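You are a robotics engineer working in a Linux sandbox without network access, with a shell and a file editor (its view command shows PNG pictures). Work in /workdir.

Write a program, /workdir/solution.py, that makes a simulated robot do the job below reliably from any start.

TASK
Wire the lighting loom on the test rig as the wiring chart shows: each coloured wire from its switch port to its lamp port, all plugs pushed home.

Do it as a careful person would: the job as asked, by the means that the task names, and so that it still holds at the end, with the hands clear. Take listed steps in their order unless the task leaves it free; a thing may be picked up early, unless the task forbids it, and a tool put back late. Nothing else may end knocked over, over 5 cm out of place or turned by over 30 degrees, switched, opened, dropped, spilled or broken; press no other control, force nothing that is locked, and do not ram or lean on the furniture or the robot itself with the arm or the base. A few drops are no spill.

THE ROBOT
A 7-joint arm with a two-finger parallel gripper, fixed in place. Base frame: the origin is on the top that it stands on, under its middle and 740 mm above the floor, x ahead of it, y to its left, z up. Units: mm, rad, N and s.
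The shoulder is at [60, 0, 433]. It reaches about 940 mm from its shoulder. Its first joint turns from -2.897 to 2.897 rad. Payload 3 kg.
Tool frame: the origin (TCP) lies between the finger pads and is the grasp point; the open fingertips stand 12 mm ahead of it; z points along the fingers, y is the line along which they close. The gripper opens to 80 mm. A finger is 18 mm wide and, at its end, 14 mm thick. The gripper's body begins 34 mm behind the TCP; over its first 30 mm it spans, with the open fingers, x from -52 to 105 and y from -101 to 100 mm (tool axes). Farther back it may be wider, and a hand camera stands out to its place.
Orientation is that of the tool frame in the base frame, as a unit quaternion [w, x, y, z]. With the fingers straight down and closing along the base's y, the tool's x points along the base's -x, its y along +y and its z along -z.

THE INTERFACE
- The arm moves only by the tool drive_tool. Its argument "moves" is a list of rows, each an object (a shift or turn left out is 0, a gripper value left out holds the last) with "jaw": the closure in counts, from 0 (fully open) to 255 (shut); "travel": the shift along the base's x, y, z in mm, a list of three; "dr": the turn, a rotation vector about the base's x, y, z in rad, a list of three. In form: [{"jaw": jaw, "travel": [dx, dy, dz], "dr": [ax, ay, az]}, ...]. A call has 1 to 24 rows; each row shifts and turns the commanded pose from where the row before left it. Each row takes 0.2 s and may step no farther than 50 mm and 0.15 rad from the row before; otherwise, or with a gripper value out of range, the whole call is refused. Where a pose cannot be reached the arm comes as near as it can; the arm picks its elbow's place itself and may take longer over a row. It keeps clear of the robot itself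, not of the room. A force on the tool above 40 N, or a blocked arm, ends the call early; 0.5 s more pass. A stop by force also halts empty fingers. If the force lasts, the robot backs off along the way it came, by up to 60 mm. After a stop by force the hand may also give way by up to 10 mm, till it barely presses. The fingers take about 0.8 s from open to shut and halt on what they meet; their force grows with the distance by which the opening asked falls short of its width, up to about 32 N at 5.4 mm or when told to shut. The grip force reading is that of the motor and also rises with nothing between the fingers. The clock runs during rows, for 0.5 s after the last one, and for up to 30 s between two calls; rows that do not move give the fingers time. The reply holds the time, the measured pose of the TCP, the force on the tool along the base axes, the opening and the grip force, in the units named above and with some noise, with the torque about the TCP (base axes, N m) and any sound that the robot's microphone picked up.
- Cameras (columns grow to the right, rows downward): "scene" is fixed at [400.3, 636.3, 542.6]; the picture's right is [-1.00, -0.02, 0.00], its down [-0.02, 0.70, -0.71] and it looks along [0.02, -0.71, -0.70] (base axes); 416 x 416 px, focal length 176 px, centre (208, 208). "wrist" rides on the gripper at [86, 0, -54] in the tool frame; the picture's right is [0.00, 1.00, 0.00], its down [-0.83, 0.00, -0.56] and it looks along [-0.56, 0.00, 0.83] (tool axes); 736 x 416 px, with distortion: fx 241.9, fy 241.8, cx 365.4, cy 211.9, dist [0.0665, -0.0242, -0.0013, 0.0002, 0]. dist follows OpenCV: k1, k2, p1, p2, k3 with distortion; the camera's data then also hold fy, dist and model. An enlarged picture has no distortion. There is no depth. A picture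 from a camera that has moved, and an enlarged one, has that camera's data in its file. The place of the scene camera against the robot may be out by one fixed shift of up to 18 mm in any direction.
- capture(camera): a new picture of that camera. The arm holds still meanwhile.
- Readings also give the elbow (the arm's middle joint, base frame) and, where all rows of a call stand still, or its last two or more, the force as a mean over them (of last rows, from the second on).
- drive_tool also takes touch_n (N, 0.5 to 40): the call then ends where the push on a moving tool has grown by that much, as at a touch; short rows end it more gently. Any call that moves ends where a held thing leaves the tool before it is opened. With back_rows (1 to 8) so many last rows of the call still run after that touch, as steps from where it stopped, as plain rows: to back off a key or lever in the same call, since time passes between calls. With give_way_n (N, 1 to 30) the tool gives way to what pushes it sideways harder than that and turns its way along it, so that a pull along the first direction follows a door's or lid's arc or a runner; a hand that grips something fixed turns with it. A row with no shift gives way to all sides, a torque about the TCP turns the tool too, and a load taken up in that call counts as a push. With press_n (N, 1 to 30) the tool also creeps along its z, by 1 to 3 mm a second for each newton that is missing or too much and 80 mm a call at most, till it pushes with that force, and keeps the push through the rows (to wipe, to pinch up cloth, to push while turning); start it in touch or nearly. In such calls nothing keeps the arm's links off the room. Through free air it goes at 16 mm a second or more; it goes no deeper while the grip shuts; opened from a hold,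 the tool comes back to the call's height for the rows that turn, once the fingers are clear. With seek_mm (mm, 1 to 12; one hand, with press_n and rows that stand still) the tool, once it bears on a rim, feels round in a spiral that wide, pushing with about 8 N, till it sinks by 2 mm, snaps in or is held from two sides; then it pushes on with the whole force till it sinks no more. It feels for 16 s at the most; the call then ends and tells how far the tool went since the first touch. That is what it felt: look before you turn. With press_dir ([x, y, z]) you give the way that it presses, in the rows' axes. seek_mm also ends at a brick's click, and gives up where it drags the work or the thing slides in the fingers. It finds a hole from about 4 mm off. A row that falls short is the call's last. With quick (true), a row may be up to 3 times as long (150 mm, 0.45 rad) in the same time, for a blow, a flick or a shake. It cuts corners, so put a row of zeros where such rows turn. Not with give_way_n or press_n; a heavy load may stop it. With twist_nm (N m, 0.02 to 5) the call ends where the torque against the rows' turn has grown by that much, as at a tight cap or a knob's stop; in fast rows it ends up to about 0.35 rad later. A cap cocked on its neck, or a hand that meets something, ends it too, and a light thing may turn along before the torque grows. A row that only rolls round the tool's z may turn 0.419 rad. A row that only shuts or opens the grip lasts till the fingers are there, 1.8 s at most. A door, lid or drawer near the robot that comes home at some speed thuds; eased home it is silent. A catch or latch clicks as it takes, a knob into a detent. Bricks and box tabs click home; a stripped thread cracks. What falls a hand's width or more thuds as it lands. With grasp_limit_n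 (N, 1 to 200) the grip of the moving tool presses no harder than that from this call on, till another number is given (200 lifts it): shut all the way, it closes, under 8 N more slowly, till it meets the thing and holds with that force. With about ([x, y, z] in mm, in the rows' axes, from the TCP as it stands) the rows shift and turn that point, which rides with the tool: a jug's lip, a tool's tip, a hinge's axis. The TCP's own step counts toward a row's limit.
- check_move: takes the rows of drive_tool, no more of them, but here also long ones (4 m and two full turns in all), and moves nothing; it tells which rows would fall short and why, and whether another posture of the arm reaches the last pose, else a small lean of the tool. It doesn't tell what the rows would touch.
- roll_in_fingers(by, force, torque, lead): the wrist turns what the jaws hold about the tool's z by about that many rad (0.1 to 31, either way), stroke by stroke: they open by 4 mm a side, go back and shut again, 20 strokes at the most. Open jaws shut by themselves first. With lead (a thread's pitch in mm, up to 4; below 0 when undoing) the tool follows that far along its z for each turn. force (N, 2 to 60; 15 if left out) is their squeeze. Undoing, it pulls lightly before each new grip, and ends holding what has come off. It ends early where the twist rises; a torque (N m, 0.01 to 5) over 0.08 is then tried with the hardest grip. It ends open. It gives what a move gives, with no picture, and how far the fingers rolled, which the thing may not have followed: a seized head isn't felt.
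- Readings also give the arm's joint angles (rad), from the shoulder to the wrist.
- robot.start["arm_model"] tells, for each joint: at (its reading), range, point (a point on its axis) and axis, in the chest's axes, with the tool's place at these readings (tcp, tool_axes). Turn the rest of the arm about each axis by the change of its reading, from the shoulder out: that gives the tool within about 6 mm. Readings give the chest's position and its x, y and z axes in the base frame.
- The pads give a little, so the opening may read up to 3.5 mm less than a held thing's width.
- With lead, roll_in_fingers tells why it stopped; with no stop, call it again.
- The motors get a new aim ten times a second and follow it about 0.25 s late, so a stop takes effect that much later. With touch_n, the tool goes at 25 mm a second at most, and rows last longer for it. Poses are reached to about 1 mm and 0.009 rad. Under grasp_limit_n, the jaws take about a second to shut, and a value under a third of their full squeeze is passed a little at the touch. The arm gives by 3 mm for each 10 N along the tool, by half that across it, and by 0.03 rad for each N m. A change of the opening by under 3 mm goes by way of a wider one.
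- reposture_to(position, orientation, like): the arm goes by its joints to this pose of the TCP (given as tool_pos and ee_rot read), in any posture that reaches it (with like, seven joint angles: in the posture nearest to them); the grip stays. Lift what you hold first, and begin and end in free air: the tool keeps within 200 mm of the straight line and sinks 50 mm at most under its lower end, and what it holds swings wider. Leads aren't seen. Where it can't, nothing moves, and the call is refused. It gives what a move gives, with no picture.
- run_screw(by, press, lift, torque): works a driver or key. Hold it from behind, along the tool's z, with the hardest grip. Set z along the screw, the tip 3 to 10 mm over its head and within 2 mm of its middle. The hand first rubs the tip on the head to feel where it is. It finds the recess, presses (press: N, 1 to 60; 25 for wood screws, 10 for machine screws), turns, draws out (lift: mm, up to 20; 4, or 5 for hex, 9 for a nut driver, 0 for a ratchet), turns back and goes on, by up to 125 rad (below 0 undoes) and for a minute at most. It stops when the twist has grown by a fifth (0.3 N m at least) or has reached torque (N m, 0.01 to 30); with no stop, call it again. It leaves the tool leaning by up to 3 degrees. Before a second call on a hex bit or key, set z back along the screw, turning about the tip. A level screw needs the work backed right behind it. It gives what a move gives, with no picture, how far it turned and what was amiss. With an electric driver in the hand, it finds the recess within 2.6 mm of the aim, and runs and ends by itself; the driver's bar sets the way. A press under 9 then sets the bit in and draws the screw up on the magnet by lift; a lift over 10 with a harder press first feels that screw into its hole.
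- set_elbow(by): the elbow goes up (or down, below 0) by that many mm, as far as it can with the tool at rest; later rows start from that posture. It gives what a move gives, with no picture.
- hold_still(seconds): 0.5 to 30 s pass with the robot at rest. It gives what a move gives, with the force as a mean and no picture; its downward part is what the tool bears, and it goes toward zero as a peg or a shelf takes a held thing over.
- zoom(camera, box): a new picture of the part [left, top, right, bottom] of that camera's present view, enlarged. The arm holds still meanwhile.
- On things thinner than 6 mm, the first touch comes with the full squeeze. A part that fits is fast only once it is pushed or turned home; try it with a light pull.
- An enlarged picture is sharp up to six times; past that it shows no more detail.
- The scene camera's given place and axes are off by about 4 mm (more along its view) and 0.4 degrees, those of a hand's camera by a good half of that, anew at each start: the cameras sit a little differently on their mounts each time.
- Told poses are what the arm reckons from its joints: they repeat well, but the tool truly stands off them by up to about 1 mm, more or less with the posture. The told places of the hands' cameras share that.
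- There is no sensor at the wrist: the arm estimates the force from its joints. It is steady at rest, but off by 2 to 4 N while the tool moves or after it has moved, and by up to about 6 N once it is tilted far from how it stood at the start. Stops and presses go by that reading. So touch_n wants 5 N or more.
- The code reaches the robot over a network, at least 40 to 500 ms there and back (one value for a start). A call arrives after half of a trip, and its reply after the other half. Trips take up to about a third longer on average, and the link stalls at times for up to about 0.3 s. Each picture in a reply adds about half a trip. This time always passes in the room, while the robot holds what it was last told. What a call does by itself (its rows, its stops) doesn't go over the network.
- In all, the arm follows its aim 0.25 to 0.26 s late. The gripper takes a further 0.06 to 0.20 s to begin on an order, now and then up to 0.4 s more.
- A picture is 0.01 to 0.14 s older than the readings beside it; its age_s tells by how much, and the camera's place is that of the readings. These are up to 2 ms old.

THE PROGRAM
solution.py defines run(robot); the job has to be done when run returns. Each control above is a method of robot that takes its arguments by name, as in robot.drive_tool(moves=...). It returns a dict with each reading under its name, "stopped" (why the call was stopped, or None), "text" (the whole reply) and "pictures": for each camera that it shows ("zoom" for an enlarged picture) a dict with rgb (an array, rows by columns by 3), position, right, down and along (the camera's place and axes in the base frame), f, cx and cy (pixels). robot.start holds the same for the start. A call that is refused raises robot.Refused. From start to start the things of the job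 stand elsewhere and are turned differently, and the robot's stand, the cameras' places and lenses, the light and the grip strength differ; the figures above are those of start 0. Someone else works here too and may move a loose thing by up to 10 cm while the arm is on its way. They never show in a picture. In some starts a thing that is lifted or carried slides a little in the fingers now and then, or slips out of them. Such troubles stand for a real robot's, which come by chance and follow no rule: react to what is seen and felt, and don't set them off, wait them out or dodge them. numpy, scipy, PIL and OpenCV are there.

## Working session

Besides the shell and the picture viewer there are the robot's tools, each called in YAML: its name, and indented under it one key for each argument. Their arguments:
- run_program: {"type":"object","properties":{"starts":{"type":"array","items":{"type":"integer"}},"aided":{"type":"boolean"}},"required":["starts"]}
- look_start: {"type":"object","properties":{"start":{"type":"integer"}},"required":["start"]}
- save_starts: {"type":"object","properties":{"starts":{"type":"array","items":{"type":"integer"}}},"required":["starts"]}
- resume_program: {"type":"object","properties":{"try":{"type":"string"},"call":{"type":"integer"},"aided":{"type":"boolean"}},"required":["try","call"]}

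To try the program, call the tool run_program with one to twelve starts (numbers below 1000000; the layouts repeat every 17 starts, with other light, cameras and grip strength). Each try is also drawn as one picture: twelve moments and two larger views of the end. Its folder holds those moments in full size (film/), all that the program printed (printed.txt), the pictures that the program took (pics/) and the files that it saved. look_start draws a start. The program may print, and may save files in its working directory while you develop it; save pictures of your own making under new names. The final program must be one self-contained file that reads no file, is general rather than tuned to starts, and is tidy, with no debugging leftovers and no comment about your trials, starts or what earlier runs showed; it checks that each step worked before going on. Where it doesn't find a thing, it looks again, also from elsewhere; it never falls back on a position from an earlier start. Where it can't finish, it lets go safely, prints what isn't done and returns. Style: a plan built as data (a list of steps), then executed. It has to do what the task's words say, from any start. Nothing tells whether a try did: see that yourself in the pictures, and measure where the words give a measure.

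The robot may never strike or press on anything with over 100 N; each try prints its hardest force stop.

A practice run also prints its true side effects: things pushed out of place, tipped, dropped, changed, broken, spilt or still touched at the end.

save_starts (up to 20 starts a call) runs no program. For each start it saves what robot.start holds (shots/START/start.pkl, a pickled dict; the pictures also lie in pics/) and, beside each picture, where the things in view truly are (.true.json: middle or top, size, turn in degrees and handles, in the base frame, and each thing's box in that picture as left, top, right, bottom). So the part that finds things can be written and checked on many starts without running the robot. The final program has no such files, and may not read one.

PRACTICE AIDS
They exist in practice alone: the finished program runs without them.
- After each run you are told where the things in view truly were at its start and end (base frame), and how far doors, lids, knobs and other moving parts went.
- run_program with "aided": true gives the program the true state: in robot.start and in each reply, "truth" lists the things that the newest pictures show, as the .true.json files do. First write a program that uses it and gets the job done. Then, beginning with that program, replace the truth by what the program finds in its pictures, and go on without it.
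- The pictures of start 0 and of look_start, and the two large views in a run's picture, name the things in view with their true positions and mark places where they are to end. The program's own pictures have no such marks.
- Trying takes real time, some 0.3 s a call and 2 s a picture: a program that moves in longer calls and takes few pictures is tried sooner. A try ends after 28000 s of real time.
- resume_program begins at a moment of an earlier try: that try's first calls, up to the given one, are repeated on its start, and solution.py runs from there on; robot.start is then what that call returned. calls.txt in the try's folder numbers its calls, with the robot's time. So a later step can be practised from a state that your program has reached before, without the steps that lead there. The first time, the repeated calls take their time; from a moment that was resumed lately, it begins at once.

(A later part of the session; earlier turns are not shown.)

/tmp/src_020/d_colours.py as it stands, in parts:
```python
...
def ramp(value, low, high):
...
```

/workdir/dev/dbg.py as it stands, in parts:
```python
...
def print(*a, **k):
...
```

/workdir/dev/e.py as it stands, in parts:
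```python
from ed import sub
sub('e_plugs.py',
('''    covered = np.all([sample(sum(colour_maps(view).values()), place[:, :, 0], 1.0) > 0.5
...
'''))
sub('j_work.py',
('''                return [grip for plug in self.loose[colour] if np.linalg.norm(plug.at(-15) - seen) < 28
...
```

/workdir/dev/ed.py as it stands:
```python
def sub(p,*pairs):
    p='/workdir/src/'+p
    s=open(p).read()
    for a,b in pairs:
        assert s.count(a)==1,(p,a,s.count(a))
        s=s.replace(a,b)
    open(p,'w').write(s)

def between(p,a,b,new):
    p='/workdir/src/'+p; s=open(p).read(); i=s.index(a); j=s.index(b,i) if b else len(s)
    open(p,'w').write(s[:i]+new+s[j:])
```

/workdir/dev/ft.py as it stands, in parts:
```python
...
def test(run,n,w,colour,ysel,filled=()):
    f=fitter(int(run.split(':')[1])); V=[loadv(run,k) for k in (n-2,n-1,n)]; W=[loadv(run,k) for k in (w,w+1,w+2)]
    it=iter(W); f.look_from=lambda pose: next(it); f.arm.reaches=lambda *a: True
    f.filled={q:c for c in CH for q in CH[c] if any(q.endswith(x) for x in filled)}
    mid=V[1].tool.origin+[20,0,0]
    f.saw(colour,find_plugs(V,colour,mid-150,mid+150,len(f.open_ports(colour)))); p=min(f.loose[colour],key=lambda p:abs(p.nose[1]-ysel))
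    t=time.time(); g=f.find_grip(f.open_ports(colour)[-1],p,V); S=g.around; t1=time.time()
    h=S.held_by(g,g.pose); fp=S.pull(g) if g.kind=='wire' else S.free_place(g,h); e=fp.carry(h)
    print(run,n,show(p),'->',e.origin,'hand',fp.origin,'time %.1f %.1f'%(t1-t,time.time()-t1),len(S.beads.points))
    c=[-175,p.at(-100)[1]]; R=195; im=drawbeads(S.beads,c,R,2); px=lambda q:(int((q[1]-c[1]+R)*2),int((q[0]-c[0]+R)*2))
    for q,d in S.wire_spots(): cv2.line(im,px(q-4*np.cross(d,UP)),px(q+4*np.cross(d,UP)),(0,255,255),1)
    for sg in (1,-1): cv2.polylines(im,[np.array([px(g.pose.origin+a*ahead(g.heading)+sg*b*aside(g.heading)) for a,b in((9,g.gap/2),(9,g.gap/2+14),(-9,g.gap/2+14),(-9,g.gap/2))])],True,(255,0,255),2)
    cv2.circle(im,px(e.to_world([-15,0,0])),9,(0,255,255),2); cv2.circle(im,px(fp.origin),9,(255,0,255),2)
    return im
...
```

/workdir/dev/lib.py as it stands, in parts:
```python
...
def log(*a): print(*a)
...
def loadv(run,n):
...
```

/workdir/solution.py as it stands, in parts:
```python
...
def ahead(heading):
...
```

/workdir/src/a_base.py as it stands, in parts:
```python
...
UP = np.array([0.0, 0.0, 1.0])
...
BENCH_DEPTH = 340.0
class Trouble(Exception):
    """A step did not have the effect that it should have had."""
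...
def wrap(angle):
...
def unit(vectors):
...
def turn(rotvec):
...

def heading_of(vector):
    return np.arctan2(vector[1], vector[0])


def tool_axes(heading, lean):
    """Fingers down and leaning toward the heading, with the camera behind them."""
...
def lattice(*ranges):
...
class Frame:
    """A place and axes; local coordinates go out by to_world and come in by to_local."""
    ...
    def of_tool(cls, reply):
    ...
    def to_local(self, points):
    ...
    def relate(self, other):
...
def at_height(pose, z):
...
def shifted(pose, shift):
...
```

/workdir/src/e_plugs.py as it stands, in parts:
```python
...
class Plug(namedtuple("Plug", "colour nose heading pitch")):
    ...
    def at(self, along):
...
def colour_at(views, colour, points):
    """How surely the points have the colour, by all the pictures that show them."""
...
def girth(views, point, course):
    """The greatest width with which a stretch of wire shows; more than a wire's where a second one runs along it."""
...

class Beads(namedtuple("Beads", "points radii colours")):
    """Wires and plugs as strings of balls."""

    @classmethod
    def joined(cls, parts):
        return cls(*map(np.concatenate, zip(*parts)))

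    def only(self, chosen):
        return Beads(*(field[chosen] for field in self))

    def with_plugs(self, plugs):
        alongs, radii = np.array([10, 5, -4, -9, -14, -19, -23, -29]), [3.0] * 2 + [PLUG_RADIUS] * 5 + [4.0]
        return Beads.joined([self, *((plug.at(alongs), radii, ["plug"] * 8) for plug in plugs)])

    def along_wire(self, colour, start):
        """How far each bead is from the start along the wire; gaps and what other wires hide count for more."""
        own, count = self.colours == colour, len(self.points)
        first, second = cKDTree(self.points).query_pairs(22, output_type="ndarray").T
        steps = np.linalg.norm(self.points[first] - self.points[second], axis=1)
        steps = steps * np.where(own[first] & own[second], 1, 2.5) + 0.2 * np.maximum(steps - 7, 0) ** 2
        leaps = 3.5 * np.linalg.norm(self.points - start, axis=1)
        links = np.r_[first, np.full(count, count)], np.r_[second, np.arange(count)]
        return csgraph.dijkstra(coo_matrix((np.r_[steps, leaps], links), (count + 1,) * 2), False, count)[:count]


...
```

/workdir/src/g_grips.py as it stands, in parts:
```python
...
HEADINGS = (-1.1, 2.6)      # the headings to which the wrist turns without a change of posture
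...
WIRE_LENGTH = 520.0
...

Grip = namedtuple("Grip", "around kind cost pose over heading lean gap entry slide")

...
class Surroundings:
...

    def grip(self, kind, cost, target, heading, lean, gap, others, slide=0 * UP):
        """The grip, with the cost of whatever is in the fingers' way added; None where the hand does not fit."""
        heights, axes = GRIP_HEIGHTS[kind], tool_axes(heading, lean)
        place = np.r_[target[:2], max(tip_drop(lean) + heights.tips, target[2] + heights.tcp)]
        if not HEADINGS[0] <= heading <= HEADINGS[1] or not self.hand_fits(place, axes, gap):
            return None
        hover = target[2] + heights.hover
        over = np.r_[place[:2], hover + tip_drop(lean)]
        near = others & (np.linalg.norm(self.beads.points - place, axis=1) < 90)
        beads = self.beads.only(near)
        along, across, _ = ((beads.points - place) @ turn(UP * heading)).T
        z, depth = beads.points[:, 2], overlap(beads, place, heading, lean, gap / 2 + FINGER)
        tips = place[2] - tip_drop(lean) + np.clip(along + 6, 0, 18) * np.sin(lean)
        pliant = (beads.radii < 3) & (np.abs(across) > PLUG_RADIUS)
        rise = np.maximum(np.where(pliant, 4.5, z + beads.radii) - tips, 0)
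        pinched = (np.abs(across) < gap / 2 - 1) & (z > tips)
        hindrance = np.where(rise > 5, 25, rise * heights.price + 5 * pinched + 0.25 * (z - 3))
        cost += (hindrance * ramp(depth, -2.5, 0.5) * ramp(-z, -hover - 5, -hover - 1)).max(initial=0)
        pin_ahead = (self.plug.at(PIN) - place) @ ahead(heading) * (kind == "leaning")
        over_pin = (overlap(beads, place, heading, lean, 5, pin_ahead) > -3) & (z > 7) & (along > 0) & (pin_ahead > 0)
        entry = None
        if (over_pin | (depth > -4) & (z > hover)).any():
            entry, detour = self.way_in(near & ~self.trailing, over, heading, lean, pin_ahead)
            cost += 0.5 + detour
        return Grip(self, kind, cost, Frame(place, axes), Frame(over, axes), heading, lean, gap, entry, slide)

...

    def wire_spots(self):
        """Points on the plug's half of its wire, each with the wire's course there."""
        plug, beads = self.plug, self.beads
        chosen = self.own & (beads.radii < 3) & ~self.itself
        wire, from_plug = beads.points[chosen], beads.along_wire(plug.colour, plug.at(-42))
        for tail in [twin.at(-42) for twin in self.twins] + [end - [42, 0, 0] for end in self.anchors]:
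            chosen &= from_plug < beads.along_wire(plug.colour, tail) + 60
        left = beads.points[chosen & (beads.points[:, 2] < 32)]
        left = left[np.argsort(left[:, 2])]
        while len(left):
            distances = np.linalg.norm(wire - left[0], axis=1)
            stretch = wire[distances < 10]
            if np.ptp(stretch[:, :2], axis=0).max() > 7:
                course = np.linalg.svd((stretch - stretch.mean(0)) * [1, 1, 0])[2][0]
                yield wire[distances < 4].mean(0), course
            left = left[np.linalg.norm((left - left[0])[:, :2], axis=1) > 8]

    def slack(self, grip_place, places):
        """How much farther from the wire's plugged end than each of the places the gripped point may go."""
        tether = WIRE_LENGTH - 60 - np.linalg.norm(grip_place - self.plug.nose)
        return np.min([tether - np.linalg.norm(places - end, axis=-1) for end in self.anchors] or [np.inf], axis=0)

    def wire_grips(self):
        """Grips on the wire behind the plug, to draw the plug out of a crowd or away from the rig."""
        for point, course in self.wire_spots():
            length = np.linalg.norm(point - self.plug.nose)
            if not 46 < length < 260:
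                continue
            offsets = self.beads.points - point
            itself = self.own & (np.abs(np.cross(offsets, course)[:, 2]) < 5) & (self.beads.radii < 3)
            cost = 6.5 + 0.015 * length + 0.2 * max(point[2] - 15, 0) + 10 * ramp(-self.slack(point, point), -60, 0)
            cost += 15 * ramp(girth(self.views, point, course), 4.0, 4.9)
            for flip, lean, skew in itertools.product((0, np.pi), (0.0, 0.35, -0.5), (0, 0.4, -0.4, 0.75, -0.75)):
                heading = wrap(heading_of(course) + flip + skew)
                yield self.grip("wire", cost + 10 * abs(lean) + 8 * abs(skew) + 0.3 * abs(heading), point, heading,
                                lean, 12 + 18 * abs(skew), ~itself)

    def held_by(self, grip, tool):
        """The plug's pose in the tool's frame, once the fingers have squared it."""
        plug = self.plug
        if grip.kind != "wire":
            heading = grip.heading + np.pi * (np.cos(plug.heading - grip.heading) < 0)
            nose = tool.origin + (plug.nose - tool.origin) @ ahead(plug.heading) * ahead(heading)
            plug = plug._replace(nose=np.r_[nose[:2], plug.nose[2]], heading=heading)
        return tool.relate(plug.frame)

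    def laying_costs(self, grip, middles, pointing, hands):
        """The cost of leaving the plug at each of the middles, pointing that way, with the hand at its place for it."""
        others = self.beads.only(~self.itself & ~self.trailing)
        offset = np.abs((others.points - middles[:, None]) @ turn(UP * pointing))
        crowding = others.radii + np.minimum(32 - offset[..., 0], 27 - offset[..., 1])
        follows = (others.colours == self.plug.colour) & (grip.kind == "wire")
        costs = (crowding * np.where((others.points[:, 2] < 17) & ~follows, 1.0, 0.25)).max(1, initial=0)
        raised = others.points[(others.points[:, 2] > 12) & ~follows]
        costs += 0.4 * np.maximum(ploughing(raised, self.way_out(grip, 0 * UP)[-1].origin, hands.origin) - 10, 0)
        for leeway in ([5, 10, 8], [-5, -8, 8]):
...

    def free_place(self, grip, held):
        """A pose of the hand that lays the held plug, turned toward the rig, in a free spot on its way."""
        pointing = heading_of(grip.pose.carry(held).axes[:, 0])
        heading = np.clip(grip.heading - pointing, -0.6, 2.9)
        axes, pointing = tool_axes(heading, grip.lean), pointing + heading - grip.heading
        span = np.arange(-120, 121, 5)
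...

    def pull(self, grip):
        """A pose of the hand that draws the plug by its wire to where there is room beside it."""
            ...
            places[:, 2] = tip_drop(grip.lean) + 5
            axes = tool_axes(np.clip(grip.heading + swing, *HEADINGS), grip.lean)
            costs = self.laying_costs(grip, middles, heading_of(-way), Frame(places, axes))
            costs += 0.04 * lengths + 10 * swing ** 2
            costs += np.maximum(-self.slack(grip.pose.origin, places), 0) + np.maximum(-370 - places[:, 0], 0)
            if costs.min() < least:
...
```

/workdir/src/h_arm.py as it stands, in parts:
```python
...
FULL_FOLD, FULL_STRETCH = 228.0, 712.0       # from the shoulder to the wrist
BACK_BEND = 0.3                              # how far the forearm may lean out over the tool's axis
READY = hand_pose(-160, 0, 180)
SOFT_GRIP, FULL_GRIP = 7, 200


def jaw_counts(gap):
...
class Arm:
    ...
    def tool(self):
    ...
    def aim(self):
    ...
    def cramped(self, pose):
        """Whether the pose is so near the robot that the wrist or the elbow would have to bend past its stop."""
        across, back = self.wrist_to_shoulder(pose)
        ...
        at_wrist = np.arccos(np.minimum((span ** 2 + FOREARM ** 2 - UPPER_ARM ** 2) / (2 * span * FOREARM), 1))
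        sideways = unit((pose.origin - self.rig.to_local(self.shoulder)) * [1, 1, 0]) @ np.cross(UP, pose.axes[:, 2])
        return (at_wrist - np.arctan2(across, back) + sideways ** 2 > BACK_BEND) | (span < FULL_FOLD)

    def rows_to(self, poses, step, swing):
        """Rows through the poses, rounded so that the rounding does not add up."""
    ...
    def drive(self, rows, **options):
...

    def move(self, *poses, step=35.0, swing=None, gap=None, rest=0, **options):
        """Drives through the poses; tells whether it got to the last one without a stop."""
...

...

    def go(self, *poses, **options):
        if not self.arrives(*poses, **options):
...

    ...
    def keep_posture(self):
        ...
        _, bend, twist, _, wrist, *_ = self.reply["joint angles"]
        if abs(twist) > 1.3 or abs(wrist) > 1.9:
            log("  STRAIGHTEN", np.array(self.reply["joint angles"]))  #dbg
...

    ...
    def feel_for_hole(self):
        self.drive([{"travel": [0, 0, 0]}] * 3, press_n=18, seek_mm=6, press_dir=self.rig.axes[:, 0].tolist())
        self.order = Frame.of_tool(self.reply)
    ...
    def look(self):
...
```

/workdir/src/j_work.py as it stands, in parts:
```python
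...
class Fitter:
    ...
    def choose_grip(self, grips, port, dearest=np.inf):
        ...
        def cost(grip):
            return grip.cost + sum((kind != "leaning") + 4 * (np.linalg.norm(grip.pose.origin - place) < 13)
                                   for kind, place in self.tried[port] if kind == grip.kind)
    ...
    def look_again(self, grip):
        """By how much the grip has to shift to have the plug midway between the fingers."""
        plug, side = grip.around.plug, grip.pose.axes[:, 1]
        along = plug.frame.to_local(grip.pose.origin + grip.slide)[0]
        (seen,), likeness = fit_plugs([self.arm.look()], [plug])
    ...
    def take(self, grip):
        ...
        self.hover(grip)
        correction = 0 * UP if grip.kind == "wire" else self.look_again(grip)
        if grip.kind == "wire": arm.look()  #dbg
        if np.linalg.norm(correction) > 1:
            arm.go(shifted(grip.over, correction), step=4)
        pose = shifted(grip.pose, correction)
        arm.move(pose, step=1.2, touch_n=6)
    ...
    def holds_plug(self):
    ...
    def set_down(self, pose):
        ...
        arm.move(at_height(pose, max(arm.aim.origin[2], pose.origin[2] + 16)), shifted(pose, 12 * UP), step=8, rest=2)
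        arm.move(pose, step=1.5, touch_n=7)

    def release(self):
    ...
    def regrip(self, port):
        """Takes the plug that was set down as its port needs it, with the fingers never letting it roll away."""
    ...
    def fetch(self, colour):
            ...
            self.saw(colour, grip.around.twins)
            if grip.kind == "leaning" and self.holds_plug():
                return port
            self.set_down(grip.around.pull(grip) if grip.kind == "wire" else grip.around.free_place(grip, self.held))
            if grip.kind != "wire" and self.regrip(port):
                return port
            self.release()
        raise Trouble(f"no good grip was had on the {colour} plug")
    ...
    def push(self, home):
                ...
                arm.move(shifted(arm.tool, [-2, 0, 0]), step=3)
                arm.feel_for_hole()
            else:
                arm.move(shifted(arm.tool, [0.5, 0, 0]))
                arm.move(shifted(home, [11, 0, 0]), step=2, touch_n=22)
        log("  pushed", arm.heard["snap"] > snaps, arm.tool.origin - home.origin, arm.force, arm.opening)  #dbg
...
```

View /tmp/a.png

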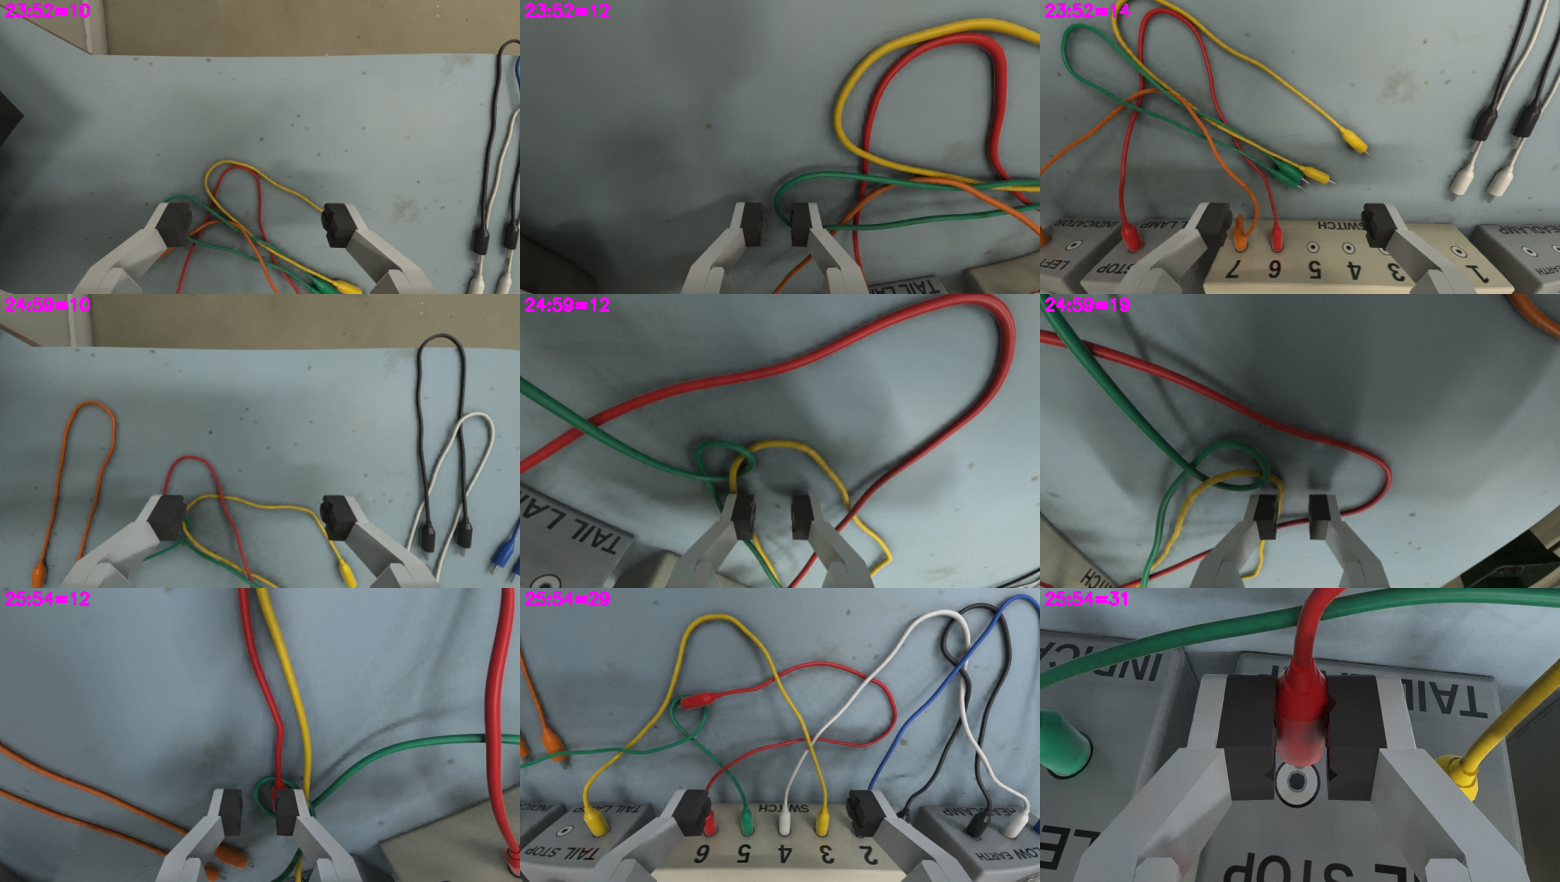

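```bash
cd /workdir/dev; python3 - <<'P'
from ed import sub,between
between('h_arm.py','    def move(self','    def go(self','''    def after(self, rows):
        """The pose at which the rows end."""
        pose = self.order
        for row in rows:
            pose = Frame(pose.origin + row["travel"], turn(row["dr"]) @ pose.axes)
        return pose

    def stands_at(self, pose):
        error = pose.relate(Frame.of_tool(self.reply))
        return np.linalg.norm(error.origin) < 4 and Rotation.from_matrix(error.axes).magnitude() < 0.05

    def move(self, *poses, step=35.0, swing=None, gap=None, rest=0, **options):
        """Drives through the poses; tells whether it got to the last one without a stop and without falling short."""
        rows = self.rows_to(poses, step, swing or min(0.12, step / 150)) + [STILL] * rest
        if gap is not None:
            rows[0]["jaw"] = jaw_counts(gap)
        for first in range(0, len(rows), 24):
            self.order = self.after(rows[first:first + 24])
            if not self.drive(rows[first:first + 24], **options) or not self.stands_at(self.order):
                if not self.reply["stopped"]: log("  SHORT", self.aim.origin, self.tool.origin, np.array(self.reply["joint angles"]), self.force, [l for l in self.reply["text"].split("\\n") if "short" in l or "command" in l])  #dbg
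                self.order = Frame.of_tool(self.reply)
                return False
            if "short" in self.reply["text"] or "command" in self.reply["text"]: log("  UNNOTICED", self.reply["text"][:300])  #dbg
        if rest > 1:
            self.order = Frame.of_tool(self.reply)
        return True

    def arrives(self, *poses, **options):
        """A move through free air; tells whether the arm could follow it to its end."""
        for way in (poses, poses[-1:]):
            if self.move(*way, **options):
                return True
            if self.reply["stopped"] or np.linalg.norm(self.force) > 12:
                raise Trouble("the hand was stopped on its way")
            if np.linalg.norm(self.tool.origin - poses[-1].origin) > 15:
                break
        return False

''')
sub('h_arm.py',("SOFT_GRIP, FULL_GRIP = 7, 200\n",'SOFT_GRIP, FULL_GRIP = 7, 200\nSTILL = {"travel": [0, 0, 0], "dr": [0, 0, 0]}\n'),
('[{"travel": [0, 0, 0]}] * 3','[STILL] * 3'),
("READY = ","WRIST_TURN = 2.25                            # how far the hand may head to the right of the arm\nREADY = "),
('"""Whether the pose is so near the robot that the wrist or the elbow would have to bend past its stop."""','"""Whether the wrist or the elbow would have to go past a stop, as they would close to the robot."""'),
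("""        sideways = unit((pose.origin - self.rig.to_local(self.shoulder)) * [1, 1, 0]) @ np.cross(UP, pose.axes[:, 2])
        return (at_wrist - np.arctan2(across, back) + sideways ** 2 > BACK_BEND) | (span < FULL_FOLD)
""","""        outward = unit((pose.origin - self.rig.to_local(self.shoulder)) * [1, 1, 0])
        bend = at_wrist - np.arctan2(across, back) + (outward @ np.cross(UP, pose.axes[:, 2])) ** 2
        turned = heading_of(outward) - heading_of(np.cross(pose.axes[:, 1], UP))
        return (bend > BACK_BEND) | (span < FULL_FOLD) | (turned > WRIST_TURN)
"""),
("abs(wrist) > 1.9","abs(wrist) > 1.6"))
sub('a_base.py',("def heading_of(vector):\n    return np.arctan2(vector[1], vector[0])","def heading_of(vectors):\n    return np.arctan2(vectors[..., 1], vectors[..., 0])"))
sub('e_plugs.py',("class Beads(",'''def wire_slip(view, colour, point, course):
    """The sideways shift with which a stretch of wire shows in the picture."""
    grid = lattice(np.arange(-12, 12.1), np.arange(-0.5, 0.51, 0.1), np.arange(-20, 21, 2))
    shifts, slopes, alongs = np.split(grid, 3, -1)
    side = np.cross(UP, course)
    shares = colour_at([view], colour, point + alongs * course + (shifts + slopes * alongs) * side)
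    scores = (shares[..., None] - 0.01 * np.abs(shifts) - 0.2 * np.abs(slopes)).mean(2)
    return side * shifts[:, :, 0][scores > scores.max() - 0.05].mean() * (scores.max() > 0.35)


class Beads('''))
between('g_grips.py','    def wire_spots(self','    def held_by','''    def wire_spots(self):
        """Places where the wire shows, with its course, its length to a plugged end and how far past its middle."""
        plug, beads = self.plug, self.beads
        chosen = self.own & (beads.radii < 3) & ~self.itself
        wire, from_plug = beads.points[chosen], beads.along_wire(plug.colour, plug.at(-42))[chosen]
        from_end, tethers = np.full((2, len(wire)), np.inf)
        for twin in self.twins:
            from_end = beads.along_wire(plug.colour, twin.at(-42))[chosen]
        for end in self.anchors:
            from_end = beads.along_wire(plug.colour, end - [42, 0, 0])[chosen]
            tethers = np.minimum(WIRE_LENGTH - 60 - np.linalg.norm(wire - plug.nose, axis=1), from_end + 20)
        left = [k for k in np.argsort(wire[:, 2]) if wire[k, 2] < 32]
        while left:
            k = left[0]
            distances = np.linalg.norm(wire - wire[k], axis=1)
            stretch = wire[distances < 10]
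            if np.ptp(stretch[:, :2], axis=0).max() > 7:
                course = np.linalg.svd((stretch - stretch.mean(0)) * [1, 1, 0])[2][0]
                yield Spot(wire[distances < 4].mean(0), course, tethers[k], (from_plug[k] - from_end[k]) / 2)
            left = [other for other in left if np.linalg.norm((wire[other] - wire[k])[:2]) > 8]

    def slack(self, spot, places):
        """How much farther from the wire's plugged end than each of the places the spot may go."""
        return spot.tether - sum(np.linalg.norm(places - end, axis=-1) for end in self.anchors)

    def wire_grips(self):
        """Grips on the wire behind the plug, to draw the plug out of a crowd or away from the rig."""
        for spot in self.wire_spots():
            point, course = spot.point, spot.course
            length = np.linalg.norm(point - self.plug.nose)
            if not 46 < length < 270:
                continue
            offsets = self.beads.points - point
            itself = self.own & (np.abs(np.cross(offsets, course)[:, 2]) < 5) & (self.beads.radii < 3)
            cost = 6.5 + 0.015 * length + 0.2 * max(point[2] - 15, 0) + 8 * ramp(spot.past_middle, 0, 120)
            cost += 15 * ramp(girth(self.views, point, course), 4.0, 4.9) + 15 * ramp(-self.slack(spot, point), -60, 0)
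            for flip, lean, skew in itertools.product((0, np.pi), (0.0, 0.35, -0.5), (0, 0.4, -0.4, 0.75, -0.75)):
                heading = wrap(heading_of(course) + flip + skew)
                yield self.grip("wire", cost + 10 * abs(lean) + 8 * abs(skew) + 0.3 * abs(heading), point, heading,
                                lean, 12 + 18 * abs(skew), ~itself, spot=spot)

''')
sub('g_grips.py',('gap entry slide")','gap entry slide spot")\nSpot = namedtuple("Spot", "point course tether past_middle")'),
("others, slide=0 * UP):","others, slide=0 * UP, spot=None):"),
("gap, entry, slide)","gap, entry, slide, spot)"),
("axes = tool_axes(np.clip(grip.heading + swing, *HEADINGS), grip.lean)","axes = tool_axes(np.clip(grip.heading + swing, min(grip.heading + 0.3, 0), HEADINGS[1]), grip.lean)"),
("np.maximum(-self.slack(grip.pose.origin, places), 0) + np.maximum(-370 - places[:, 0], 0)","np.maximum(-self.slack(grip.spot, places), 0) + np.maximum(-BENCH_DEPTH - places[:, 0], 0)"),
("np.clip(grip.heading - pointing, -0.6, 2.9)","np.clip(grip.heading - pointing, 0, 2.9)"))
sub('j_work.py',('''        """By how much the grip has to shift to have the plug midway between the fingers."""
        plug, side = grip.around.plug, grip.pose.axes[:, 1]
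''','''        """By how much the grip has to shift to have the plug or its wire midway between the fingers."""
        plug, side = grip.around.plug, grip.pose.axes[:, 1]
        if grip.kind == "wire":
            return wire_slip(self.arm.look(), plug.colour, grip.spot.point, grip.spot.course)
'''),
('''        correction = 0 * UP if grip.kind == "wire" else self.look_again(grip)
        if grip.kind == "wire": arm.look()  #dbg
        if np.linalg.norm(correction) > 1:
            arm.go(shifted(grip.over, correction), step=4)
''','''        correction = self.look_again(grip)
        if np.linalg.norm(correction) > 1:
            if grip.kind == "wire": log("  wire slip", correction)  #dbg
            arm.go(shifted(grip.over, correction), step=3, touch_n=8)
'''),
('''            if grip.kind == "leaning" and self.holds_plug():''','''            if grip.kind == "leaning" and self.holds_plug() and abs(grip.around.plug.pitch) < 0.15:'''),
('''        arm.move(pose, step=1.5, touch_n=7)
''','''        arm.move(at_height(arm.aim, pose.origin[2]), step=1.5, touch_n=7)
'''),
('''                arm.feel_for_hole()
''','''                arm.feel_for_hole()
                if arm.heard["snap"] == snaps:
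                    raise Trouble("the pin missed its hole")
'''))
P
sed -i "s/for q,d in S.wire_spots()/for q,d,*_ in S.wire_spots()/" ft.py
python3 ft.py 23:52,8,9,green,-50,6,STOP,7,RIGHT 24:59,8,9,yellow,18,6,STOP,5,LEFT 25:54,8,9,red,-168,1,2,3,4,5,6,TAIL,LEFT,HIGH,LOW,EARTH; python3 - <<'P'
from lib import *
for r,n,c in (('24:59',12,'yellow'),('24:59',19,'yellow'),('24:59',26,'yellow'),('23:52',12,'green'),('22:53',12,'yellow'),('25:54',26,'red')):
    v=loadv(r,n); print(r,n,v.tool.axes[:,1]@wire_slip(v,c,np.r_[v.tool.origin[:2],3],np.cross(v.tool.axes[:,1],UP)))
P
cat > sm.py <<'P'
import sys,re,glob
run=int(sys.argv[1])
for d in sorted(glob.glob('/workdir/runs/%03d_start*'%run),key=lambda d:int(d.split('start')[1])):
    if len(sys.argv)>2 and d.split('start')[1] not in sys.argv[2:]: continue
    out=[['prep']]; last=''; done=True; ck=[]
    for l in open(d+'/log.txt'):
        if l[0]!='[': continue
        n=l[1:l.index(']')]; w=l.split()
        if '=====' in l:
            if done or out[-1][0][:3]!=w[2][:3]: out.append([w[2][:3]]); done=False
        elif w[1]=='to': out[-1][0]=out[-1][0][:3]+(w[3] if w[2]=='SWITCH' else 'L')
        elif 'pushed True' in l: done=True
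        elif w[1]=='check': ck.append((float(re.search(r'(-?[\d.]+) \[',l[6:])[1]),float(l.split('[')[2].split()[0])))
        elif w[1]=='inspect': last=n+':'+'/'.join('%s,%s,%s'%m for m in re.findall(r'\((-?\d+),(-?\d+),\S+ h(-?\d+)',l))
        elif w[1]=='grip': out[-1].append('%s %s%d%s'%(last,w[2][0].upper(),float(w[4]),'~'*('SLIDE' in l)))
        elif 'TROUBLE' in l: out[-1].append('!'+('nogrip' if 'no good' in l else 'missed' if 'fingers missed' in l else w[-1][:5]))
        elif w[1]=='survey' and len(out)>1: out[-1].append('srv')
        else:
            for k in (' pop','FORCE','SHAKE','thud','RESEAT','no snap','SHORT','UNNOTICED','STRAI','regrip','blocked'):
                if k in l: out[-1].append(k.strip().upper()[:5] if k!='regrip' else 'rg')
    print('#',d.split('start')[1],' '.join(b[0] if len(b)==2 and b[0]!='prep' else '['+' '.join(b)+']' for b in out if len(b)>1),'| chk',len(ck),ck and (min(c[0] for c in ck[-14:]),min(c[1] for c in ck[-14:])))
P
cd ..; ./build.sh
```

```text
grip wire cost 10.1 [-233.28  -40.04    6.8 ] skew 0.88 lean 0.00 12 None refused 0 
23:52 8 gre(-50,-50,5.9 h51 p-0.06) -> [-221.78   -2.03   10.2 ] hand [-339.84 -207.17   17.  ] time 5.9 0.0 2751
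grip wire cost 16.3 [-65.36  86.34   6.8 ] skew 0.50 lean 0.00 12 None refused 0 
24:59 8 yel(-12,18,6.4 h58 p0.06) -> [-55.07   8.57  10.2 ] hand [-155.1   -32.91   17.  ] time 4.6 0.0 2218
grip shallow cost 8.7 [-18.    0.   10.8] skew 0.00 lean 0.00 16.0 [-12.  -8.   0.] refused 0 
25:54 8 red(-113,-168,6.0 h-50 p0.02) -> [-162.81 -151.61    6.5 ] hand [-180.81 -151.61   17.3 ] time 8.7 0.1 1046
24:59 12 0.0
24:59 19 -7.999976499405555
24:59 26 0.0
23:52 12 1.4999962222171916
22:53 12 0.0
25:54 26 1.4999892811488007
1721 solution.py
```

```bash
cd /workdir/dev; python3 - <<'P'
from ed import sub,between
between('g_grips.py','    def held_by','    def laying_costs','''    def held_by(self, grip, tool):
        """The plug's pose in the tool's frame, once the fingers have squared it or drawn it after them."""
        nose, heading = self.plug.nose, self.plug.heading
        if grip.kind == "wire":
            distance, heading = np.linalg.norm(nose - grip.spot.point), heading_of(nose - tool.origin)
        else:
            distance = (nose - tool.origin) @ ahead(heading)
            heading = grip.heading + np.pi * (np.cos(heading - grip.heading) < 0)
        nose = np.r_[(tool.origin + distance * ahead(heading))[:2], nose[2]]
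        return tool.relate(self.plug._replace(nose=nose, heading=heading).frame)

''')
sub('e_plugs.py',(".mean() * (scores.max() > 0.35)",".mean()"))
sub('j_work.py',("place) < 13)","place) < 22)"),
('''            self.set_down(grip.around.pull(grip) if grip.kind == "wire" else grip.around.free_place(grip, self.held))
            if grip.kind != "wire" and self.regrip(port):
                return port
''','''            if grip.kind == "wire":
                self.set_down(grip.around.pull(grip))
                self.held = grip.around.held_by(grip, self.arm.tool)
            else:
                self.set_down(grip.around.free_place(grip, self.held))
                if self.regrip(port):
                    return port
'''))
P
python3 ft.py 23:52,8,9,green,-50,6,STOP,7,RIGHT; python3 - <<'P'
from lib import *
for r,n,c in (('24:59',12,'yellow'),('24:59',19,'yellow'),('24:59',26,'yellow')):
    v=loadv(r,n); print(r,n,v.tool.axes[:,1]@wire_slip(v,c,np.r_[v.tool.origin[:2],3],np.cross(v.tool.axes[:,1],UP)))
P
cd ..; ./build.sh; python3 -m pyflakes solution.py 2>&1 | head
```

```text
grip wire cost 10.1 [-233.28  -40.04    6.8 ] skew 0.88 lean 0.00 12 None refused 0 
23:52 8 gre(-50,-50,5.9 h51 p-0.06) -> [-221.77   -2.01   10.2 ] hand [-339.84 -207.17   17.  ] time 5.8 0.0 2751
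24:59 12 2.0666047402090566
24:59 19 -7.999976499405555
24:59 26 0.0
1727 solution.py
python3.13: No module named pyflakes
```

run_program:
  starts: [69,70,71,72,76,83,73,78]

```text
start 69: the program ran to its end; ended at 1213 s after 872 calls; force stops 1, the hardest at 40 N; side effects: none; picture: runs/026_start69/film.png
truly, at the start (base frame, mm): blue wire middle [519.0, 564.0, 4.0]; blue bullet plug middle [651.0, 536.0, 6.0], turned -109.0 degrees; blue bullet plug middle [636.0, 498.0, 6.0], turned -112.0 degrees; black wire middle [480.0, 532.0, 3.0]; black bullet plug middle [586.0, 454.0, 6.0], turned -132.0 degrees; black bullet plug middle [561.0, 423.0, 6.0], turned -135.0 degrees; white wire middle [539.0, 496.0, 2.0]; white bullet plug middle [641.0, 410.0, 6.0], turned -136.0 degrees; white bullet plug middle [611.0, 380.0, 6.0], turned -138.0 degrees; yellow wire middle [367.0, 383.0, 3.0]; yellow bullet plug middle [489.0, 329.0, 6.0], turned -119.0 degrees; yellow bullet plug middle [468.0, 294.0, 6.0], turned -126.0 degrees; green wire middle [327.0, 333.0, 3.0]; green bullet plug middle [429.0, 250.0, 6.0], turned -131.0 degrees; green bullet plug middle [404.0, 221.0, 6.0], turned -139.0 degrees; red wire middle [262.0, 215.0, 2.0]
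truly, at the end (base frame, mm): blue wire middle [602.0, 469.0, 19.0]; blue bullet plug middle [758.0, 452.0, 40.0], turned -135.0 degrees; blue bullet plug middle [616.0, 310.0, 40.0], turned -136.0 degrees; black wire middle [569.0, 443.0, 16.0]; black bullet plug middle [701.0, 395.0, 40.0], turned -135.0 degrees; black bullet plug middle [645.0, 338.0, 40.0], turned -135.0 degrees; white wire middle [560.0, 417.0, 18.0]; white bullet plug middle [729.0, 423.0, 40.0], turned -135.0 degrees; white bullet plug middle [560.0, 253.0, 40.0], turned -135.0 degrees; yellow wire middle [315.0, 286.0, 23.0]; yellow bullet plug middle [422.0, 116.0, 40.0], turned -136.0 degrees; green wire middle [362.0, 208.0, 18.0]; green bullet plug middle [531.0, 225.0, 40.0], turned -135.0 degrees; green bullet plug middle [344.0, 38.0, 40.0], turned -135.0 degrees; red wire middle [353.0, 218.0, 16.0]; red bullet plug middle [503.0, 197.0, 40.0], turned -135.0 degrees
Not done: yellow to SWITCH 3.

start 70: the program ran to its end; ended at 759 s after 493 calls; force stops 0; side effects: none; picture: runs/026_start70/film.png
truly, at the start (base frame, mm): blue wire middle [591.0, 563.0, 2.0]; blue bullet plug middle [719.0, 520.0, 6.0], turned -118.0 degrees; blue bullet plug middle [699.0, 483.0, 6.0], turned -118.0 degrees; black wire middle [515.0, 460.0, 2.0]; black bullet plug middle [647.0, 430.0, 6.0], turned -112.0 degrees; black bullet plug middle [630.0, 391.0, 6.0], turned -111.0 degrees; white wire middle [460.0, 396.0, 4.0]; white bullet plug middle [590.0, 359.0, 6.0], turned -113.0 degrees; white bullet plug middle [572.0, 320.0, 6.0], turned -113.0 degrees; yellow wire middle [410.0, 425.0, 4.0]; yellow bullet plug middle [509.0, 322.0, 6.0], turned -139.0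 degrees; yellow bullet plug middle [463.0, 311.0, 6.0], turned -142.0 degrees; green wire middle [395.0, 349.0, 3.0]; green bullet plug middle [460.0, 238.0, 6.0], turned -163.0 degrees; green bullet plug middle [426.0, 213.0, 6.0], turned -160.0 degrees; red wire middle [290.0, 280.0, 2.0]
truly, at the end (base frame, mm): blue wire middle [600.0, 467.0, 20.0]; blue bullet plug middle [757.0, 452.0, 40.0], turned -135.0 degrees; blue bullet plug middle [616.0, 310.0, 40.0], turned -135.0 degrees; black wire middle [590.0, 465.0, 15.0]; black bullet plug middle [701.0, 395.0, 40.0], turned -135.0 degrees; black bullet plug middle [645.0, 338.0, 40.0], turned -135.0 degrees; white wire middle [546.0, 377.0, 21.0]; white bullet plug middle [729.0, 423.0, 40.0], turned -134.0 degrees; white bullet plug middle [559.0, 253.0, 40.0], turned -134.0 degrees; yellow wire middle [425.0, 283.0, 18.0]; yellow bullet plug middle [588.0, 282.0, 40.0], turned -135.0 degrees; yellow bullet plug middle [422.0, 116.0, 40.0], turned -135.0 degrees; green wire middle [397.0, 224.0, 19.0]; green bullet plug middle [531.0, 225.0, 40.0], turned -135.0 degrees; green bullet plug middle [344.0, 38.0, 40.0], turned -136.0 degrees; red wire middle [361.0, 231.0, 15.0]
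All seven wires are plugged in as the chart shows.

start 71: the program ran to its end; ended at 713 s after 527 calls; force stops 0; side effects: none; picture: runs/026_start71/film.png
truly, at the start (base frame, mm): blue wire middle [757.0, -128.0, 2.0]; blue bullet plug middle [832.0, -240.0, 6.0], turned -155.0 degrees; blue bullet plug middle [794.0, -258.0, 6.0], turned -155.0 degrees; black wire middle [671.0, -154.0, 3.0]; black bullet plug middle [724.0, -276.0, 6.0], turned -165.0 degrees; black bullet plug middle [685.0, -289.0, 6.0], turned -172.0 degrees; white wire middle [629.0, -133.0, 3.0]; white bullet plug middle [639.0, -266.0, 6.0], turned -176.0 degrees; white bullet plug middle [598.0, -264.0, 6.0], turned 178.0 degrees; yellow wire middle [487.0, -132.0, 2.0]; yellow bullet plug middle [508.0, -249.0, 6.0], turned -155.0 degrees; yellow bullet plug middle [470.0, -267.0, 6.0], turned -155.0 degrees; green wire middle [441.0, -109.0, 5.0]; green bullet plug middle [422.0, -219.0, 7.0], turned 8.0 degrees; green bullet plug middle [383.0, -241.0, 6.0], turned -29.0 degrees; red wire middle [472.0, -25.0, 2.0]
truly, at the end (base frame, mm): blue wire middle [707.0, -195.0, 19.0]; blue bullet plug middle [805.0, -316.0, 40.0], turned 180.0 degrees; blue bullet plug middle [605.0, -317.0, 40.0], turned 180.0 degrees; black wire middle [692.0, -200.0, 16.0]; black bullet plug middle [725.0, -316.0, 40.0], turned -180.0 degrees; black bullet plug middle [645.0, -316.0, 40.0], turned 180.0 degrees; white wire middle [641.0, -211.0, 20.0]; white bullet plug middle [765.0, -316.0, 40.0], turned -179.0 degrees; white bullet plug middle [525.0, -316.0, 40.0], turned 180.0 degrees; yellow wire middle [460.0, -205.0, 20.0]; yellow bullet plug middle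 [565.0, -316.0, 40.0], turned -180.0 degrees; yellow bullet plug middle [330.0, -316.0, 40.0], turned 180.0 degrees; green wire middle [337.0, -224.0, 25.0]; green bullet plug middle [485.0, -316.0, 40.0], turned 0.0 degrees; green bullet plug middle [220.0, -316.0, 40.0], turned 8.0 degrees; red wire middle [372.0, -196.0, 15.0]
All seven wires are plugged in as the chart shows.

start 72: the program ran to its end; ended at 1383 s after 965 calls; force stops 1, the hardest at 40 N; side effects: none; picture: runs/026_start72/film.png
truly, at the start (base frame, mm): blue wire middle [416.0, 486.0, 0.0]; blue bullet plug middle [541.0, 429.0, 6.0], turned -130.0 degrees; blue bullet plug middle [508.0, 396.0, 6.0], turned -110.0 degrees; black wire middle [645.0, 475.0, 2.0]; black bullet plug middle [685.0, 346.0, 6.0], turned -172.0 degrees; black bullet plug middle [644.0, 340.0, 6.0], turned -172.0 degrees; white wire middle [505.0, 384.0, 2.0]; white bullet plug middle [609.0, 297.0, 6.0], turned -141.0 degrees; white bullet plug middle [576.0, 271.0, 6.0], turned -139.0 degrees; yellow wire middle [398.0, 258.0, 2.0]; yellow bullet plug middle [523.0, 208.0, 6.0], turned -121.0 degrees; yellow bullet plug middle [502.0, 172.0, 6.0], turned -121.0 degrees; green wire middle [314.0, 302.0, 3.0]; green bullet plug middle [411.0, 209.0, 6.0], turned -143.0 degrees; green bullet plug middle [377.0, 183.0, 6.0], turned -142.0 degrees; red wire middle [319.0, 212.0, 2.0]
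truly, at the end (base frame, mm): blue wire middle [597.0, 393.0, 19.0]; blue bullet plug middle [758.0, 381.0, 40.0], turned -135.0 degrees; blue bullet plug middle [616.0, 239.0, 40.0], turned -135.0 degrees; black wire middle [590.0, 374.0, 32.0]; black bullet plug middle [701.0, 324.0, 40.0], turned -135.0 degrees; black bullet plug middle [644.0, 268.0, 40.0], turned -135.0 degrees; white wire middle [559.0, 342.0, 21.0]; white bullet plug middle [729.0, 352.0, 40.0], turned -135.0 degrees; white bullet plug middle [560.0, 183.0, 40.0], turned -135.0 degrees; yellow wire middle [420.0, 205.0, 17.0]; yellow bullet plug middle [588.0, 211.0, 40.0], turned -135.0 degrees; yellow bullet plug middle [421.0, 45.0, 40.0], turned -134.0 degrees; green wire middle [370.0, 143.0, 19.0]; green bullet plug middle [531.0, 154.0, 40.0], turned -135.0 degrees; green bullet plug middle [344.0, -33.0, 40.0], turned -135.0 degrees; red wire middle [357.0, 153.0, 14.0]
All seven wires are plugged in as the chart shows.

start 76: the program ran to its end; ended at 1149 s after 729 calls; force stops 0; side effects: none; picture: runs/026_start76/film.png
truly, at the start (base frame, mm): blue wire middle [694.0, 461.0, 2.0]; blue bullet plug middle [757.0, 342.0, 6.0], turned -161.0 degrees; blue bullet plug middle [717.0, 328.0, 6.0], turned -161.0 degrees; black wire middle [541.0, 377.0, 3.0]; black bullet plug middle [658.0, 310.0, 6.0], turned -130.0 degrees; black bullet plug middle [632.0, 277.0, 6.0], turned -131.0 degrees; white wire middle [608.0, 330.0, 3.0]; white bullet plug middle [695.0, 229.0, 6.0], turned -145.0 degrees; white bullet plug middle [660.0, 205.0, 6.0], turned -145.0 degrees; yellow wire middle [433.0, 180.0, 3.0]; yellow bullet plug middle [571.0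, 164.0, 6.0], turned -102.0 degrees; yellow bullet plug middle [550.0, 128.0, 6.0], turned -107.0 degrees; green wire middle [346.0, 148.0, 4.0]; green bullet plug middle [478.0, 86.0, 6.0], turned -113.0 degrees; red wire middle [358.0, 102.0, 2.0]; orange wire middle [296.0, 39.0, 2.0]
truly, at the end (base frame, mm): blue wire middle [672.0, 327.0, 20.0]; blue bullet plug middle [828.0, 310.0, 40.0], turned -135.0 degrees; blue bullet plug middle [687.0, 169.0, 40.0], turned -135.0 degrees; black wire middle [651.0, 316.0, 17.0]; black bullet plug middle [772.0, 253.0, 40.0], turned -135.0 degrees; black bullet plug middle [715.0, 197.0, 40.0], turned -135.0 degrees; white wire middle [630.0, 276.0, 20.0]; white bullet plug middle [800.0, 282.0, 40.0], turned -135.0 degrees; white bullet plug middle [630.0, 112.0, 40.0], turned -135.0 degrees; yellow wire middle [507.0, 127.0, 21.0]; yellow bullet plug middle [492.0, -26.0, 40.0], turned -135.0 degrees; yellow bullet plug middle [659.0, 140.0, 40.0], turned -135.0 degrees; green wire middle [439.0, 69.0, 16.0]; green bullet plug middle [602.0, 84.0, 40.0], turned -135.0 degrees; green bullet plug middle [415.0, -104.0, 40.0], turned -135.0 degrees; red wire middle [431.0, 89.0, 15.0]
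All seven wires are plugged in as the chart shows.

start 83: the program ran to its end; ended at 1570 s after 1064 calls; force stops 1, the hardest at 46 N; side effects: none; picture: runs/026_start83/film.png
truly, at the start (base frame, mm): blue wire middle [504.0, 372.0, 4.0]; blue bullet plug middle [637.0, 366.0, 6.0], turned -107.0 degrees; blue bullet plug middle [631.0, 324.0, 6.0], turned -98.0 degrees; black wire middle [666.0, 392.0, 2.0]; black bullet plug middle [727.0, 272.0, 6.0], turned -162.0 degrees; black bullet plug middle [687.0, 259.0, 6.0], turned -162.0 degrees; white wire middle [511.0, 310.0, 3.0]; white bullet plug middle [578.0, 193.0, 6.0], turned -159.0 degrees; white bullet plug middle [538.0, 178.0, 6.0], turned -159.0 degrees; yellow wire middle [436.0, 151.0, 2.0]; yellow bullet plug middle [566.0, 116.0, 6.0], turned -114.0 degrees; yellow bullet plug middle [549.0, 78.0, 6.0], turned -114.0 degrees; green wire middle [309.0, 132.0, 2.0]; green bullet plug middle [440.0, 99.0, 6.0], turned -113.0 degrees; green bullet plug middle [423.0, 61.0, 6.0], turned -113.0 degrees; red wire middle [300.0, 16.0, 2.0]
truly, at the end (base frame, mm): blue wire middle [650.0, 272.0, 21.0]; blue bullet plug middle [793.0, 275.0, 40.0], turned -134.0 degrees; blue bullet plug middle [652.0, 133.0, 40.0], turned -135.0 degrees; black wire middle [658.0, 293.0, 19.0]; black bullet plug middle [736.0, 218.0, 40.0], turned -135.0 degrees; black bullet plug middle [680.0, 161.0, 40.0], turned -135.0 degrees; white wire middle [610.0, 245.0, 21.0]; white bullet plug middle [764.0, 246.0, 40.0], turned -135.0 degrees; white bullet plug middle [593.0, 79.0, 40.0], turned -135.0 degrees; yellow wire middle [456.0, 101.0, 18.0]; yellow bullet plug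 middle [623.0, 105.0, 40.0], turned -135.0 degrees; yellow bullet plug middle [457.0, -61.0, 40.0], turned -135.0 degrees; green wire middle [395.0, 36.0, 21.0]; green bullet plug middle [567.0, 48.0, 40.0], turned -135.0 degrees; green bullet plug middle [379.0, -139.0, 40.0], turned -135.0 degrees; red wire middle [395.0, 54.0, 16.0]
Not done: orange to SWITCH 7, orange to INDICATOR: RIGHT.

start 73: the program ran to its end; ended at 1355 s after 973 calls; force stops 1, the hardest at 65 N; side effects: none; picture: runs/026_start73/film.png
truly, at the start (base frame, mm): blue wire middle [814.0, 27.0, 2.0]; blue bullet plug middle [858.0, -101.0, 6.0], turned -170.0 degrees; blue bullet plug middle [816.0, -108.0, 6.0], turned -170.0 degrees; black wire middle [749.0, 86.0, 3.0]; black bullet plug middle [746.0, -55.0, 6.0], turned 173.0 degrees; black bullet plug middle [720.0, -36.0, 6.0], turned 180.0 degrees; white wire middle [682.0, 8.0, 2.0]; white bullet plug middle [674.0, -123.0, 6.0], turned 173.0 degrees; white bullet plug middle [631.0, -119.0, 6.0], turned 166.0 degrees; yellow wire middle [547.0, 66.0, 2.0]; yellow bullet plug middle [580.0, -67.0, 6.0], turned -167.0 degrees; yellow bullet plug middle [538.0, -65.0, 6.0], turned -177.0 degrees; green wire middle [454.0, 0.0, 3.0]; green bullet plug middle [481.0, -129.0, 6.0], turned -170.0 degrees; green bullet plug middle [439.0, -136.0, 6.0], turned -170.0 degrees; red wire middle [476.0, 112.0, 2.0]
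truly, at the end (base frame, mm): blue wire middle [757.0, -45.0, 18.0]; blue bullet plug middle [855.0, -166.0, 40.0], turned -180.0 degrees; blue bullet plug middle [655.0, -167.0, 40.0], turned 180.0 degrees; black wire middle [721.0, -37.0, 18.0]; black bullet plug middle [775.0, -167.0, 40.0], turned 180.0 degrees; black bullet plug middle [695.0, -166.0, 40.0], turned -180.0 degrees; white wire middle [686.0, -56.0, 16.0]; white bullet plug middle [815.0, -166.0, 40.0], turned -180.0 degrees; white bullet plug middle [575.0, -166.0, 40.0], turned 180.0 degrees; yellow wire middle [499.0, -53.0, 20.0]; yellow bullet plug middle [615.0, -166.0, 40.0], turned -180.0 degrees; yellow bullet plug middle [380.0, -166.0, 40.0], turned 180.0 degrees; green wire middle [386.0, -64.0, 22.0]; green bullet plug middle [535.0, -166.0, 40.0], turned 1.0 degrees; green bullet plug middle [270.0, -166.0, 40.0], turned -180.0 degrees; red wire middle [448.0, -55.0, 21.0]
All seven wires are plugged in as the chart shows.

start 78: the program ran to its end; ended at 742 s after 500 calls; force stops 0; side effects: none; picture: runs/026_start78/film.png
truly, at the start (base frame, mm): blue wire middle [588.0, 413.0, 3.0]; blue bullet plug middle [709.0, 351.0, 6.0], turned -127.0 degrees; blue bullet plug middle [683.0, 319.0, 6.0], turned -127.0 degrees; black wire middle [662.0, 377.0, 2.0]; black bullet plug middle [721.0, 256.0, 6.0], turned -162.0 degrees; black bullet plug middle [681.0, 243.0, 6.0], turned -162.0 degrees; white wire middle [453.0, 284.0, 2.0]; white bullet plug middle [568.0, 213.0, 6.0], turned -131.0 degrees; white bullet plug middle [540.0, 181.0, 6.0], turned -131.0 degrees; yellow wire middle [446.0, 180.0, 2.0]; yellow bullet plug middle [565.0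, 117.0, 6.0], turned -127.0 degrees; yellow bullet plug middle [539.0, 83.0, 6.0], turned -127.0 degrees; green wire middle [368.0, 133.0, 2.0]; green bullet plug middle [488.0, 73.0, 6.0], turned -125.0 degrees; green bullet plug middle [465.0, 39.0, 6.0], turned -129.0 degrees; red wire middle [314.0, 127.0, 3.0]
truly, at the end (base frame, mm): blue wire middle [637.0, 292.0, 18.0]; blue bullet plug middle [793.0, 275.0, 40.0], turned -135.0 degrees; blue bullet plug middle [650.0, 135.0, 40.0], turned -135.0 degrees; black wire middle [639.0, 186.0, 58.0]; black bullet plug middle [736.0, 218.0, 40.0], turned -133.0 degrees; black bullet plug middle [680.0, 162.0, 40.0], turned -135.0 degrees; white wire middle [597.0, 243.0, 20.0]; white bullet plug middle [765.0, 246.0, 40.0], turned -135.0 degrees; white bullet plug middle [595.0, 77.0, 40.0], turned -135.0 degrees; yellow wire middle [459.0, 105.0, 18.0]; yellow bullet plug middle [623.0, 105.0, 40.0], turned -135.0 degrees; yellow bullet plug middle [457.0, -61.0, 40.0], turned -135.0 degrees; green wire middle [407.0, -25.0, 42.0]; green bullet plug middle [567.0, 48.0, 40.0], turned -135.0 degrees; green bullet plug middle [379.0, -139.0, 40.0], turned -135.0 degrees; red wire middle [403.0, 46.0, 16.0]
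All seven wires are plugged in as the chart shows.
```

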